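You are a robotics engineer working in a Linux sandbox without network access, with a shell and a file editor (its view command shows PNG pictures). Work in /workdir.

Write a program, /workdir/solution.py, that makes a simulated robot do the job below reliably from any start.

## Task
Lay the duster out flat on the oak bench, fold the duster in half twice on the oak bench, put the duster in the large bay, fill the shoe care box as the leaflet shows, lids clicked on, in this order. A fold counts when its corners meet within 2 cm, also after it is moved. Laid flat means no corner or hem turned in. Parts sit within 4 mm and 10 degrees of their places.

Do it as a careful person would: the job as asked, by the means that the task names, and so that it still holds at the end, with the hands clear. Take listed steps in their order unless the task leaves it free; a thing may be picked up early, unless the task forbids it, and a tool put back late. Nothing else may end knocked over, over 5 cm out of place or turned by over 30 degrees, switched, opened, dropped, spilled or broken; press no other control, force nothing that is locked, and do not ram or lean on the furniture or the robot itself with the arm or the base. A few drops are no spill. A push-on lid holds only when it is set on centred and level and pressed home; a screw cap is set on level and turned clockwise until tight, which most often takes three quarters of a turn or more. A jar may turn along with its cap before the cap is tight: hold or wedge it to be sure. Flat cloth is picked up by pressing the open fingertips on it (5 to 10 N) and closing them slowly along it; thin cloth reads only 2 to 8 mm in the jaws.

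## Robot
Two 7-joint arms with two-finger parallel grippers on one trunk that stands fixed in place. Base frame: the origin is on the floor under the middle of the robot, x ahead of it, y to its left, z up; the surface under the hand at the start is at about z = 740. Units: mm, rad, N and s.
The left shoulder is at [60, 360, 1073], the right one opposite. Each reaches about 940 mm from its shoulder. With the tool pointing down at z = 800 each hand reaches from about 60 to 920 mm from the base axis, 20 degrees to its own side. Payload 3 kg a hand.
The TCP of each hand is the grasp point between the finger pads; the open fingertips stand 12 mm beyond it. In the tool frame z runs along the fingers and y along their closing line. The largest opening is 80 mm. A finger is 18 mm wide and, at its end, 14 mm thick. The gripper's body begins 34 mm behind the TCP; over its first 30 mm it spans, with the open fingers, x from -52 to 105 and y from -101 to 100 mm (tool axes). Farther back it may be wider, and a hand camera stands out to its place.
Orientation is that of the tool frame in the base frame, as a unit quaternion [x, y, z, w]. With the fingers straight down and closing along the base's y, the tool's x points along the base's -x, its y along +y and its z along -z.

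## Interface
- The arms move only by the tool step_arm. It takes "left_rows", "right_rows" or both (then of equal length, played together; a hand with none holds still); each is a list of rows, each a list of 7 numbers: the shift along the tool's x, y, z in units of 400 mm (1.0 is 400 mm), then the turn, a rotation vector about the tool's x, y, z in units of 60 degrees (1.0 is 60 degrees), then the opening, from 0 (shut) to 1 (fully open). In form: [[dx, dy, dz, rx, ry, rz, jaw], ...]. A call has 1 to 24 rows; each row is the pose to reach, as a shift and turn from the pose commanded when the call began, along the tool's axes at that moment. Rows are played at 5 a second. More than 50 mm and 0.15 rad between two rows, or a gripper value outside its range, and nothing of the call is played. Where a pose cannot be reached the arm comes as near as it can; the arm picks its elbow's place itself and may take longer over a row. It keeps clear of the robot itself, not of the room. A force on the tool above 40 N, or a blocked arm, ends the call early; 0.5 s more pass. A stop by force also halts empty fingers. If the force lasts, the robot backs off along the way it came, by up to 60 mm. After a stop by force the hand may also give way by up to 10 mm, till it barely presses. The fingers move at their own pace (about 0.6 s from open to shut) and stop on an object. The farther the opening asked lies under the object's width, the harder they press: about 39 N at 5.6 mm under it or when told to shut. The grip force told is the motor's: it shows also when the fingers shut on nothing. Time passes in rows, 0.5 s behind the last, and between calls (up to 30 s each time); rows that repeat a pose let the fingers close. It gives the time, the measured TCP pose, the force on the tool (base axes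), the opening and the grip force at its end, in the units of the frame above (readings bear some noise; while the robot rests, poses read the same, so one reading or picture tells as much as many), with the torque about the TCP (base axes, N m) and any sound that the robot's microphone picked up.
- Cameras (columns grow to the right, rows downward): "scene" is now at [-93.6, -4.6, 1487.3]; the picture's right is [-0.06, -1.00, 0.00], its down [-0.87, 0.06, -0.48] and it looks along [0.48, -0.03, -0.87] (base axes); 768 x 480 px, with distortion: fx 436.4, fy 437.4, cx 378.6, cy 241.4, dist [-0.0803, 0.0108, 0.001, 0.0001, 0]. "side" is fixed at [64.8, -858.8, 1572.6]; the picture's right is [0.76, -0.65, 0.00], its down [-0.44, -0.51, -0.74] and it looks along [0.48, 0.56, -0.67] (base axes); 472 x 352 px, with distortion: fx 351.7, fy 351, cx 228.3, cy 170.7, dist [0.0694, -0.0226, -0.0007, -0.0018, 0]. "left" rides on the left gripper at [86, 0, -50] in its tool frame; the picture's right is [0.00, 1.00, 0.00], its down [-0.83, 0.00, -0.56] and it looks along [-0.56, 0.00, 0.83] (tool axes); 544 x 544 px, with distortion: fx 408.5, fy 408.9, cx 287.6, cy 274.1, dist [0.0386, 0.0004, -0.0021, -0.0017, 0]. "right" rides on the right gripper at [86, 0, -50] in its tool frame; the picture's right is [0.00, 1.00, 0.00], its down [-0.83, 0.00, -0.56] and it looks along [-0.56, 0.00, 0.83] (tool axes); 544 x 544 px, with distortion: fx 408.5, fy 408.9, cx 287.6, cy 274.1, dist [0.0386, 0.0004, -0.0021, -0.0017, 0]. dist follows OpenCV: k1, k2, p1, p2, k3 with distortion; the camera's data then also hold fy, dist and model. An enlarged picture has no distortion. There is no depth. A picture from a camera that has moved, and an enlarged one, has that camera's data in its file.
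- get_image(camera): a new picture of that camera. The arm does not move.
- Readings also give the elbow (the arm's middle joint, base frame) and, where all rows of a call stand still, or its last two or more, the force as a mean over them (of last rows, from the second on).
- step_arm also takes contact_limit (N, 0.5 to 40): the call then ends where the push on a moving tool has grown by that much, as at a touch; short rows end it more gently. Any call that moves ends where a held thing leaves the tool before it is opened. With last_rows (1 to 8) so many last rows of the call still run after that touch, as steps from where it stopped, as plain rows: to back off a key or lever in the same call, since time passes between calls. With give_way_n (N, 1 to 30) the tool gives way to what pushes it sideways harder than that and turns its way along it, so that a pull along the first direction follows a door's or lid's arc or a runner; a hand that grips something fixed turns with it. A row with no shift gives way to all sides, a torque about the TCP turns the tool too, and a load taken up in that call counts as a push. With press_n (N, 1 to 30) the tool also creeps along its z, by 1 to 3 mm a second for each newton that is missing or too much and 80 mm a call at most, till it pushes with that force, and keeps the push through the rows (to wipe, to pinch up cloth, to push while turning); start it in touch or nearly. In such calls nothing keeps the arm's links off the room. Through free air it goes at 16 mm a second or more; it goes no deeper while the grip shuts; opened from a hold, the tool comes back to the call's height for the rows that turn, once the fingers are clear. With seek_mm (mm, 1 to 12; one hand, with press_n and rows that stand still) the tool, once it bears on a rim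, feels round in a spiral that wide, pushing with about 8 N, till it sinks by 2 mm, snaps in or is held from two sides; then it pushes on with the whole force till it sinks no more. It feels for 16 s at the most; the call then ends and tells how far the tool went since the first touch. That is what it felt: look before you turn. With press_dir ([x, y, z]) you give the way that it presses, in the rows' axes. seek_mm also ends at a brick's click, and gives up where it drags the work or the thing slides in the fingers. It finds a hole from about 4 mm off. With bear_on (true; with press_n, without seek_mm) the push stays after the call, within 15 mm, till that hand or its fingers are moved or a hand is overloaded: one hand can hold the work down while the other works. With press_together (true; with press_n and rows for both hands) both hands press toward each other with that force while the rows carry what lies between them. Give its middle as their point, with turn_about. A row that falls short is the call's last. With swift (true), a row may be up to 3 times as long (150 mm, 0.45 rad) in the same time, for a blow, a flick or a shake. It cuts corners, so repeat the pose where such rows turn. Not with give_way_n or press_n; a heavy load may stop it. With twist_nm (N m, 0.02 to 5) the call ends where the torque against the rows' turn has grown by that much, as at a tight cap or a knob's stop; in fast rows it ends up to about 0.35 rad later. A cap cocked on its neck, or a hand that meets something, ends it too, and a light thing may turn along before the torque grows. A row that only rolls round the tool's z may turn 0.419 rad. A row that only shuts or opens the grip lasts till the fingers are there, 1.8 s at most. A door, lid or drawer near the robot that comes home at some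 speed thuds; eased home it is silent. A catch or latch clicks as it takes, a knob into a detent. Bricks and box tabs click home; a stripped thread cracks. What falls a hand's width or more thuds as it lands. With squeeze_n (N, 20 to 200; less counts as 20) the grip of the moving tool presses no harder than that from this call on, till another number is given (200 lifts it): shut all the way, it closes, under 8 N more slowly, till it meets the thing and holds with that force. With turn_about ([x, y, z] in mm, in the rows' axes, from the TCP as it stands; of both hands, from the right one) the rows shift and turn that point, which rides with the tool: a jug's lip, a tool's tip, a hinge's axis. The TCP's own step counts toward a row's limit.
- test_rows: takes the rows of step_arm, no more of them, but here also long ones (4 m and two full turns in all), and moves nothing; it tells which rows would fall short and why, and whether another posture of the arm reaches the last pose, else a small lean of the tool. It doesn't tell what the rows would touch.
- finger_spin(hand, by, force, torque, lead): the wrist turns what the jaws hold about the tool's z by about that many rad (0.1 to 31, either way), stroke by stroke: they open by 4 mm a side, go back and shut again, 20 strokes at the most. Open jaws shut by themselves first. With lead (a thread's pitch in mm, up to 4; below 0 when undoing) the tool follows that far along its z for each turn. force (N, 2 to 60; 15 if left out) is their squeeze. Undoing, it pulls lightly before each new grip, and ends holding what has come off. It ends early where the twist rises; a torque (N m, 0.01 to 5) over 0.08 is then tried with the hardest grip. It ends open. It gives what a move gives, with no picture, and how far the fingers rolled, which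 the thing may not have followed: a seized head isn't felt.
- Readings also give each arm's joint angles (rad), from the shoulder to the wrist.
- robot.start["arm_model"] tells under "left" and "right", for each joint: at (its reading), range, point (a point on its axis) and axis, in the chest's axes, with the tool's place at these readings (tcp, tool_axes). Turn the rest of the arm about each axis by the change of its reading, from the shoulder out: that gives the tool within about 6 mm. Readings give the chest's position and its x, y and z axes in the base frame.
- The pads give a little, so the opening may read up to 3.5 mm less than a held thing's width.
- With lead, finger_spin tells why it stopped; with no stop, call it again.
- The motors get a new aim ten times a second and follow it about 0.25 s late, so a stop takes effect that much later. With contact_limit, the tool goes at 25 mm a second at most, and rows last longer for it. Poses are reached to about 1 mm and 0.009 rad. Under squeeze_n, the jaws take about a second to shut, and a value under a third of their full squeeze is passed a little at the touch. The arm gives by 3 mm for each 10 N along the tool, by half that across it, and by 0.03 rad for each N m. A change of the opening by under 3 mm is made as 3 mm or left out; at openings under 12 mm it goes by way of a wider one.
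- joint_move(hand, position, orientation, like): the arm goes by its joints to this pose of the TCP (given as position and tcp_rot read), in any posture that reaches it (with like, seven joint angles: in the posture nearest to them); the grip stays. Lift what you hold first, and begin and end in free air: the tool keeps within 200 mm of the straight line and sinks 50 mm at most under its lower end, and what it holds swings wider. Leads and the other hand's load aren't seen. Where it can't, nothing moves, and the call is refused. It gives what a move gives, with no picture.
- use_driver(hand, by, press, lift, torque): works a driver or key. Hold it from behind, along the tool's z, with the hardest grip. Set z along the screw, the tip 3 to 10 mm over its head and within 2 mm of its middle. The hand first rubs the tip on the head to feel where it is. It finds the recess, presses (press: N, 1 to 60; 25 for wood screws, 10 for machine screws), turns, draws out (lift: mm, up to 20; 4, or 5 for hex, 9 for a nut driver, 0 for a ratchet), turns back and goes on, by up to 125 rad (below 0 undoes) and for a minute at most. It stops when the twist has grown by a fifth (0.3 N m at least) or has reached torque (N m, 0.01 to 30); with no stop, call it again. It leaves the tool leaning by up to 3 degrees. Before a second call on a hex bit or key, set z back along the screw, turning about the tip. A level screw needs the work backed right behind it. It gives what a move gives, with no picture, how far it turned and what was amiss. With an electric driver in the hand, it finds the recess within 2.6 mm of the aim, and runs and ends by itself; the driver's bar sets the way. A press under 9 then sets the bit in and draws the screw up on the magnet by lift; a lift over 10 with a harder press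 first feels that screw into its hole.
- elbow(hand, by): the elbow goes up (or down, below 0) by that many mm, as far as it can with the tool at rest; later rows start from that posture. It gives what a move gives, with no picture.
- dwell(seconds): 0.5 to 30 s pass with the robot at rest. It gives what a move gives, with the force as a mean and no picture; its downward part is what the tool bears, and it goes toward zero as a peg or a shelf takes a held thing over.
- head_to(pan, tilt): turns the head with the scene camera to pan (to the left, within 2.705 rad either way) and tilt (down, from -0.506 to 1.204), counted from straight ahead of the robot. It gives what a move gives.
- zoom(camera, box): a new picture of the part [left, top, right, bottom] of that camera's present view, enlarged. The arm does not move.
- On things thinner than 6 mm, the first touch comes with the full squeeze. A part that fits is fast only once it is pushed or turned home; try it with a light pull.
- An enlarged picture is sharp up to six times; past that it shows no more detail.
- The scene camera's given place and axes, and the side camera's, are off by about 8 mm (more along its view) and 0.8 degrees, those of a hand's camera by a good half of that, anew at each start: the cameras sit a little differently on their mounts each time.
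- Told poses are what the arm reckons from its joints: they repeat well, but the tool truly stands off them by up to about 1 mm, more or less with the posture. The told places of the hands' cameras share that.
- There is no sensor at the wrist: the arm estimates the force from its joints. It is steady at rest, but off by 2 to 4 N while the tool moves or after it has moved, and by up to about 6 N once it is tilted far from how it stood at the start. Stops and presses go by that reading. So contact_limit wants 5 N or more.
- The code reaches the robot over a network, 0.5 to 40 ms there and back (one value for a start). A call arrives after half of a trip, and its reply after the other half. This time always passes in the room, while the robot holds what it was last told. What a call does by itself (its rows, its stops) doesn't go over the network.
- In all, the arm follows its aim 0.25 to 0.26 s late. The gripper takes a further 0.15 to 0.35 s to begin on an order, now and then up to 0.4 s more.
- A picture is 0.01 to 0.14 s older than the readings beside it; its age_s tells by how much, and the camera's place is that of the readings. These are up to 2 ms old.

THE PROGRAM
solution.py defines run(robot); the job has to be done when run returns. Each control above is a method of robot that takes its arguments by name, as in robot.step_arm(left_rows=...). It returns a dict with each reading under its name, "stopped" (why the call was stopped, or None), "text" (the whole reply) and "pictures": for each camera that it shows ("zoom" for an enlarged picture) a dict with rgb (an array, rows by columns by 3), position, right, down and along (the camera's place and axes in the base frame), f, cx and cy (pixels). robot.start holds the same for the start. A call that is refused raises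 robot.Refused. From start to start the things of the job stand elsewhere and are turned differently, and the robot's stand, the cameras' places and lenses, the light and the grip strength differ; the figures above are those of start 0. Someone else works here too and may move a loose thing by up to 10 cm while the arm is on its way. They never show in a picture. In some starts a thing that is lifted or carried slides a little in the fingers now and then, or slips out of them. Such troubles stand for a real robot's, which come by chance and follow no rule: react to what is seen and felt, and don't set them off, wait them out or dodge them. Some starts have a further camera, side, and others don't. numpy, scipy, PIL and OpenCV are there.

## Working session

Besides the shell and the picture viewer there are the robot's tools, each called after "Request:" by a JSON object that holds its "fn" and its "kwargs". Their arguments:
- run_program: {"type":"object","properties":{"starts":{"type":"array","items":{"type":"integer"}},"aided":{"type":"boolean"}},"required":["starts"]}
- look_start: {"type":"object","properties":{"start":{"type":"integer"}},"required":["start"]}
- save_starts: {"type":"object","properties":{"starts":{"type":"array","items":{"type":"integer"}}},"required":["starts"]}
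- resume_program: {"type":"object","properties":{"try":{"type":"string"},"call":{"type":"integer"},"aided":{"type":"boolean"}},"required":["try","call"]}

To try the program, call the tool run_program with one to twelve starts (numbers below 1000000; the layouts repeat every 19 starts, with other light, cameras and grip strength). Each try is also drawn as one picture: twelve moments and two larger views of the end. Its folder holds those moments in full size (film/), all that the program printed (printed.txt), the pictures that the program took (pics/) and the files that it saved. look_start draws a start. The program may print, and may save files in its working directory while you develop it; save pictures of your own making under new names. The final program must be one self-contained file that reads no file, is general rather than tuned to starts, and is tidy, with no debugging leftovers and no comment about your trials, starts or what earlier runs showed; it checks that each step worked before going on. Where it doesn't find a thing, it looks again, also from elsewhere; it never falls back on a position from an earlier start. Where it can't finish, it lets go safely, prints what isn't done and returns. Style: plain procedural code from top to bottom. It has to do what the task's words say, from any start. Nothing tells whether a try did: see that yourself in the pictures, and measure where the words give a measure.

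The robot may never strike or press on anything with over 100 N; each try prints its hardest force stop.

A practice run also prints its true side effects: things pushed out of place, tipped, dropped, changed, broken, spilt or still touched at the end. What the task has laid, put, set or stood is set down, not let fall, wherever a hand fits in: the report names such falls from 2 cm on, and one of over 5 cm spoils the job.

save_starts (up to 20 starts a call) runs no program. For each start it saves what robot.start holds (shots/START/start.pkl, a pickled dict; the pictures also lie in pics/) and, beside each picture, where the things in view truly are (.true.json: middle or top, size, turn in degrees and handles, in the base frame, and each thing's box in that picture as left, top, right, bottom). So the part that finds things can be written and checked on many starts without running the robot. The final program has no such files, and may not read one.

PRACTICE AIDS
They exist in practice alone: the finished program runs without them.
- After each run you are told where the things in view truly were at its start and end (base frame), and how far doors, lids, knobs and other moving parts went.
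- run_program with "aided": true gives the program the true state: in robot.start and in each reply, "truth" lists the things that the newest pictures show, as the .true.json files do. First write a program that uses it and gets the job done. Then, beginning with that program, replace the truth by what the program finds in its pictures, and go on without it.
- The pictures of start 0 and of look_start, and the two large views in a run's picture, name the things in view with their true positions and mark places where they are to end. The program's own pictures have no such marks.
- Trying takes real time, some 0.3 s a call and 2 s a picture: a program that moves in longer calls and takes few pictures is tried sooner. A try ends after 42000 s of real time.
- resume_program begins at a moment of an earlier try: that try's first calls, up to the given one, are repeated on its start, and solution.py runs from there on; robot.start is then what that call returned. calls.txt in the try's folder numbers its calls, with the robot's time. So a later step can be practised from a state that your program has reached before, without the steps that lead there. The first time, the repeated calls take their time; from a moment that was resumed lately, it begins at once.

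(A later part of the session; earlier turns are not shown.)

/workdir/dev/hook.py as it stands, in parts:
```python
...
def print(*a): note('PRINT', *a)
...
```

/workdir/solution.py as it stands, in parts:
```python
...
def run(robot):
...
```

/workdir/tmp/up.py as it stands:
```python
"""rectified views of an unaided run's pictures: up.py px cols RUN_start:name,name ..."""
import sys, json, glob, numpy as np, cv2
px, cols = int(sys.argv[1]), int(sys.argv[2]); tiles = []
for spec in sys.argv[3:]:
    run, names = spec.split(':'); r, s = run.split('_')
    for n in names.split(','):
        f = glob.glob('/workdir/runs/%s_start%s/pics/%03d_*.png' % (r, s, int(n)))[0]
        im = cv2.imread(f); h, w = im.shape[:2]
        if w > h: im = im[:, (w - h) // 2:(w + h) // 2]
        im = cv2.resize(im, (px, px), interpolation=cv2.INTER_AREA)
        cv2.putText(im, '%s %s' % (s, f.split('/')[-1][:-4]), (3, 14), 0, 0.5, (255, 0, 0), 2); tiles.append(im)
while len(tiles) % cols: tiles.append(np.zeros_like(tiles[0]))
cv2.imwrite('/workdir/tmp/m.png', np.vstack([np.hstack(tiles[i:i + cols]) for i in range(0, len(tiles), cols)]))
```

```bash
cd /workdir && cmp solution.py dev/clean_089.py && echo "solution = 089"; ls -ld --time-style=full-iso runs/089_start* | awk '{print $7,$9}'; cat > tmp/s89.py <<'E'
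import numpy as np, itertools
# corners; box (x, y, turn); lids x3; daubers x2; brush
R={2027:([[474,-350,749],[479,-349,749],[476,-352,752],[478,-348,751]],(608,-409,-86),[(676,-339),(679,-405),(685,-470),(735,-316),(748,-482),(743,-399)]),
4000:([[517,-195,750],[521,-197,749],[520,-196,753],[522,-195,753]],(615,-305,-112),[(708,-271),(684,-332),(658,-394),(771,-279),(709,-432),(742,-355)]),
4001:([[459,-251,751],[455,-262,749],[453,-263,754],[465,-254,752]],(534,-382,-117),[(629,-356),(598,-414),(569,-474),(692,-370),(616,-517),(655,-443)]),
4002:([[432,-349,750],[436,-354,749],[424,-353,753],[437,-349,752]],(514,-475,-115),[(606,-445),(579,-505),(553,-564),(671,-456),(601,-605),(637,-530)]),
4003:([[468,-357,749],[497,-357,749],[471,-355,751],[473,-354,751]],(606,-413,-86),[(674,-342),(677,-409),(684,-474),(734,-321),(746,-487),(741,-404)]),
4004:([[436,-322,750],[440,-320,749],[437,-320,754],[438,-319,752]],(560,-390,-91),[(635,-326),(632,-392),(631,-458),(696,-310),(693,-476),(695,-393)]),
4005:([[569,-168,751],[572,-170,749],[570,-169,753],[574,-166,753]],(666,-275,-111),[(757,-239),(734,-301),(710,-362),(821,-247),(762,-401),(791,-325)]),
4006:([[401,-284,750],[405,-283,749],[404,-283,752],[406,-283,751]],(520,-369,-97),[(599,-311),(593,-377),(585,-443),(663,-302),(644,-467),(652,-386)]),
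4007:([[477,-260,750],[481,-260,749],[477,-258,753],[482,-257,751]],(592,-346,-99),[(674,-293),(663,-357),(654,-424),(737,-285),(712,-449),(724,-366)]),
4009:([[429,-331,751],[434,-330,749],[433,-332,754],[435,-330,754]],(550,-413,-95),[(629,-355),(621,-420),(615,-486),(691,-342),(676,-509),(685,-425)]),
4010:([[469,-414,753],[465,-429,749],[473,-455,752],[481,-436,752]],(609,-490,-82),[(672,-415),(681,-480),(691,-546),(729,-388),(753,-553),(742,-471)])}
H=np.array([(72,66),(72,0),(72,-66),(134,83),(134,-83),(134,0)])
for k,(c,b,p) in R.items():
    c=np.array(c,float); a=np.radians(b[2]+90); M=np.array([[np.cos(a),np.sin(a)],[-np.sin(a),np.cos(a)]])
    e=np.linalg.norm((np.array(p)-b[:2])@M.T-H,axis=1)
    print(k,'corners',round(max(np.linalg.norm(u-v) for u,v in itertools.combinations(c,2)),1),'parts',e.round(1))
E
python3 tmp/s89.py
```

```text
solution = 089
19:41:23.948208775 runs/089_start2027
19:39:49.644213010 runs/089_start4000
19:41:58.860207208 runs/089_start4001
19:39:28.376213966 runs/089_start4002
19:38:19.404217063 runs/089_start4003
19:36:37.608221635 runs/089_start4004
19:42:13.048206570 runs/089_start4005
19:47:02.220193584 runs/089_start4006
19:50:50.160183347 runs/089_start4007
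19:42:51.516204843 runs/089_start4008
19:36:28.684222035 runs/089_start4009
19:47:05.864193420 runs/089_start4010
2027 corners 5.2 parts [1.2 1.3 0.6 1.2 0.7 1.5]
4000 corners 5.8 parts [1.5 2.2 1.3 1.  0.9 2.8]
4001 corners 15.1 parts [0.9 0.7 1.  1.5 0.4 1.6]
4002 corners 13.6 parts [1.3 0.5 2.1 0.6 2.  2.3]
4003 corners 29.0 parts [0.8 1.3 1.6 0.2 0.8 1.4]
4004 corners 5.8 parts [2.  0.7 0.8 0.9 0.8 1.2]
4005 corners 6.0 parts [0.2 0.8 0.6 1.5 0.8 2. ]
4006 corners 5.2 parts [1.4 1.7 1.6 1.  1.3 1.2]
4007 corners 6.0 parts [1.1 0.3 2.  0.3 0.6 1. ]
4009 corners 6.8 parts [2.1 1.  1.4 0.3 1.7 1.5]
4010 corners 41.2 parts [1.  0.7 1.7 1.6 0.6 0.5]
```

View /workdir/runs/089_start4008/film.png

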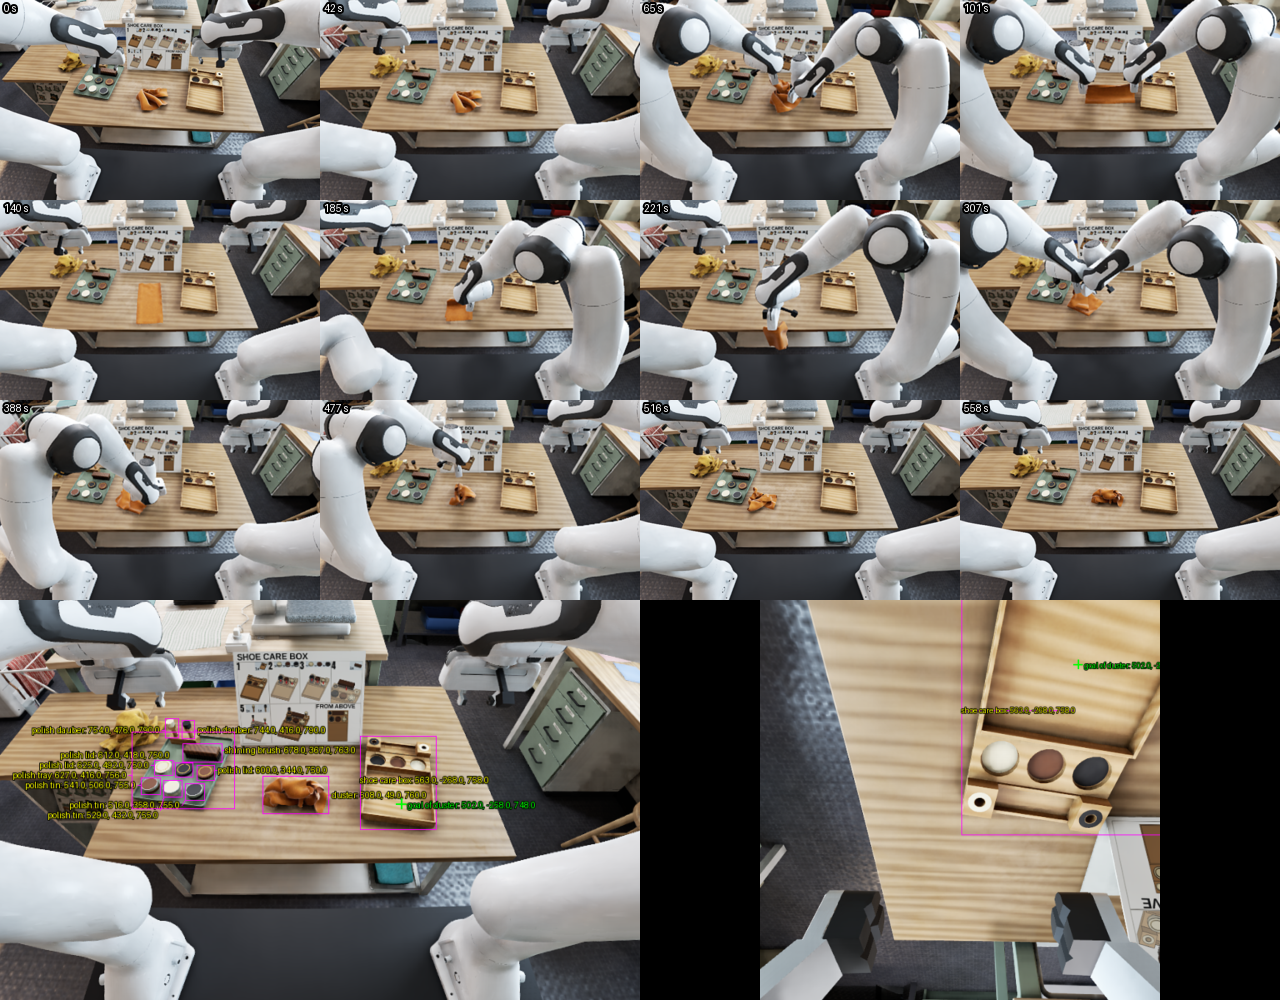

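```bash
cd /workdir && python3 - <<'E'
import glob, os, subprocess
specs=[]
for s in (2027,4000,4001,4002,4003,4004,4005,4006,4007,4009,4010):
    n=[os.path.basename(f)[:-4] for f in sorted(glob.glob(f'runs/089_start{s}/pics/*.png'))]
    k=[i for i in range(len(n)-2) if n[i].endswith('left') and n[i+1].endswith('left') and n[i+2].endswith('zoom') and int(n[i][:3])>150][0]
    late=[x for x in n[k:] if x.endswith('scene')]
    print(s,'before parts:',n[k-13:k],'| head searches during parts:',late)
    if s in (4003,4010):
        z=[x for x in n[:k] if x.endswith(('zoom','right'))]
        sc=[int(x[:3]) for x in n[:k] if x.endswith('scene')][-3:]
        specs.append('089_%d:%s'%(s,','.join([str(v+2) for v in sc]+[z[-1][:3]])))
    if s in (2027,4007): specs.append('089_%d:%s'%(s,','.join(([str(int(x[:3])+2) for x in late]*4)[:4])))
print(specs); subprocess.run(['python3','tmp/up.py','320','4',*specs])
E
cp tmp/m.png tmp/m3.png; grep -n "open(\|imread\|imwrite\|truth\|pickle" solution.py
```

```text
2027 before parts: ['169_scene', '170_zoom', '171_zoom', '173_right', '182_right', '186_zoom', '187_zoom', '190_left', '193_left', '199_scene', '200_zoom', '201_zoom', '202_zoom'] | head searches during parts: ['309_scene', '490_scene']
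4000 before parts: ['144_right', '158_scene', '159_zoom', '160_zoom', '169_scene', '170_zoom', '171_zoom', '173_right', '181_right', '185_zoom', '186_zoom', '188_zoom', '190_right'] | head searches during parts: []
4001 before parts: ['146_right', '155_scene', '156_zoom', '157_zoom', '166_scene', '167_zoom', '168_zoom', '170_right', '178_right', '182_zoom', '183_zoom', '185_zoom', '188_right'] | head searches during parts: ['401_scene', '479_scene']
4002 before parts: ['165_zoom', '166_zoom', '168_right', '180_scene', '181_zoom', '182_zoom', '191_scene', '192_zoom', '193_zoom', '195_right', '204_right', '208_zoom', '209_zoom'] | head searches during parts: []
4003 before parts: ['138_zoom', '139_zoom', '141_right', '154_scene', '155_zoom', '156_zoom', '165_scene', '166_zoom', '167_zoom', '169_right', '178_right', '182_zoom', '183_zoom'] | head searches during parts: ['225_scene']
4004 before parts: ['139_zoom', '140_zoom', '142_right', '155_scene', '156_zoom', '157_zoom', '166_scene', '167_zoom', '168_zoom', '170_right', '177_right', '182_zoom', '183_zoom'] | head searches during parts: ['242_scene']
4005 before parts: ['142_right', '155_scene', '156_zoom', '157_zoom', '166_scene', '167_zoom', '168_zoom', '170_right', '179_right', '183_zoom', '184_zoom', '186_zoom', '188_right'] | head searches during parts: []
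4006 before parts: ['144_right', '158_scene', '159_zoom', '160_zoom', '169_scene', '170_zoom', '171_zoom', '173_right', '182_right', '186_zoom', '187_zoom', '189_zoom', '191_right'] | head searches during parts: ['268_scene', '298_scene', '447_scene']
4007 before parts: ['144_right', '157_scene', '158_zoom', '159_zoom', '168_scene', '169_zoom', '170_zoom', '172_right', '181_right', '186_zoom', '187_zoom', '189_zoom', '191_right'] | head searches during parts: ['251_scene', '487_scene', '556_scene']
4009 before parts: ['141_zoom', '143_right', '157_scene', '158_zoom', '159_zoom', '168_scene', '169_zoom', '170_zoom', '172_right', '180_right', '184_zoom', '185_zoom', '187_zoom'] | head searches during parts: []
4010 before parts: ['152_zoom', '153_zoom', '155_right', '168_scene', '169_zoom', '170_zoom', '178_scene', '179_zoom', '180_zoom', '182_right', '189_right', '194_zoom', '195_zoom'] | head searches during parts: ['354_scene', '437_scene', '472_scene', '491_scene', '558_scene']
['089_2027:311,492,311,492', '089_4003:139,156,167,183', '089_4007:253,489,558,253', '089_4010:153,170,180,195']
```

View /workdir/tmp/m3.png

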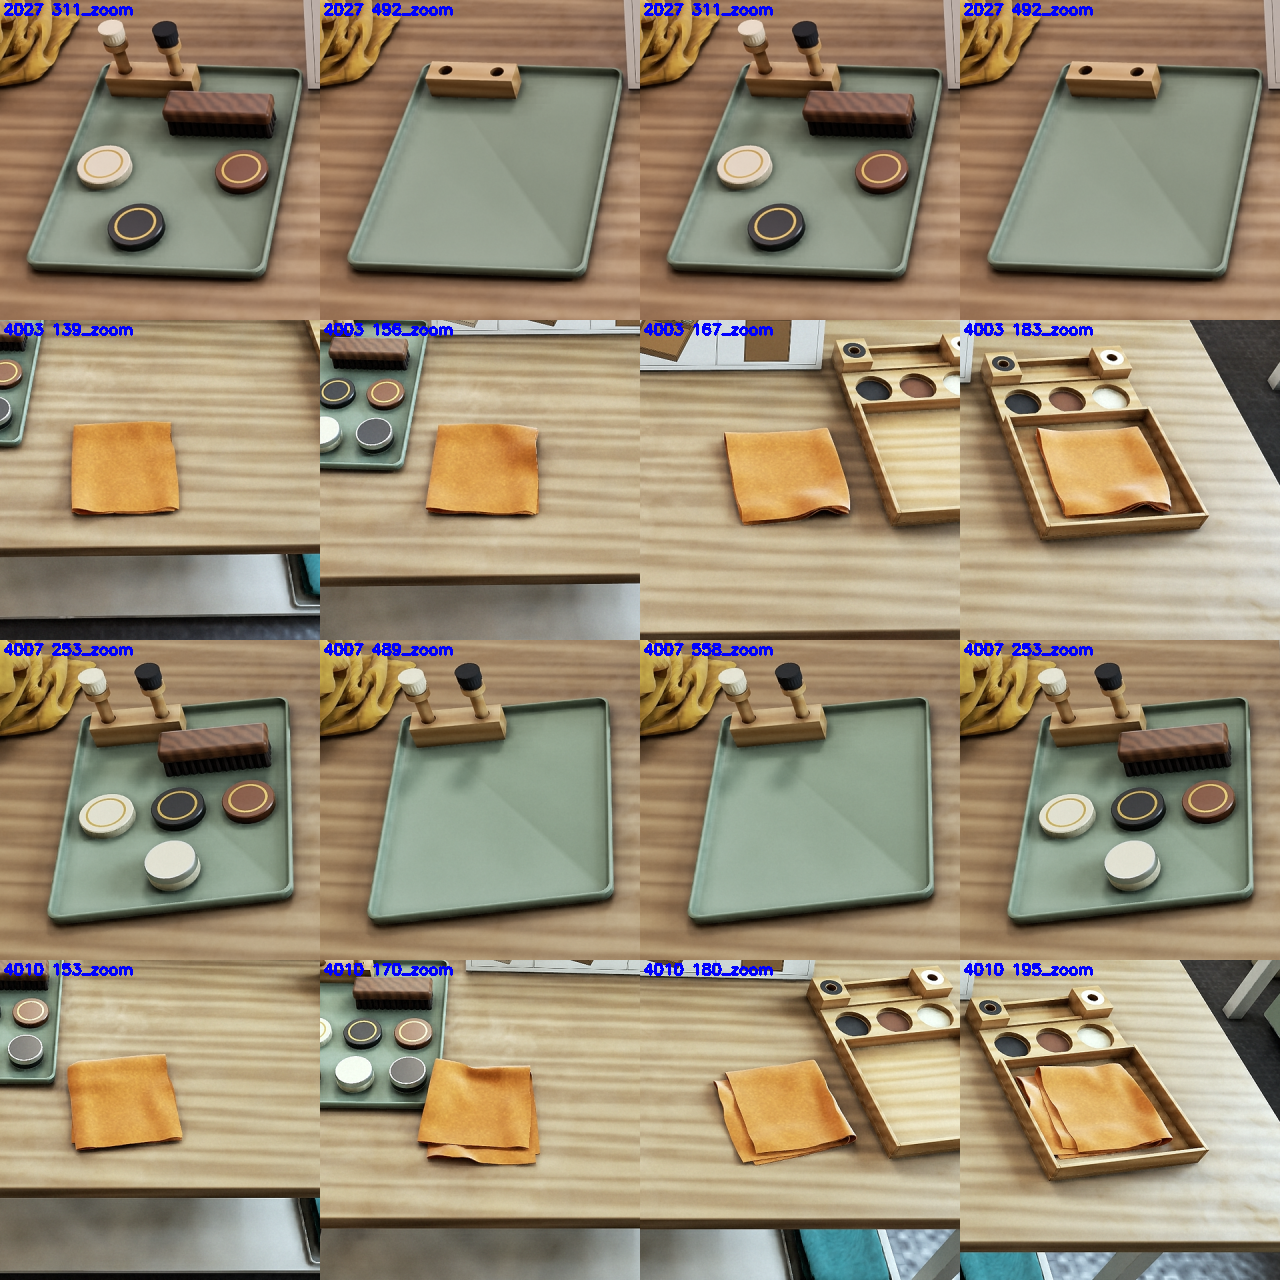

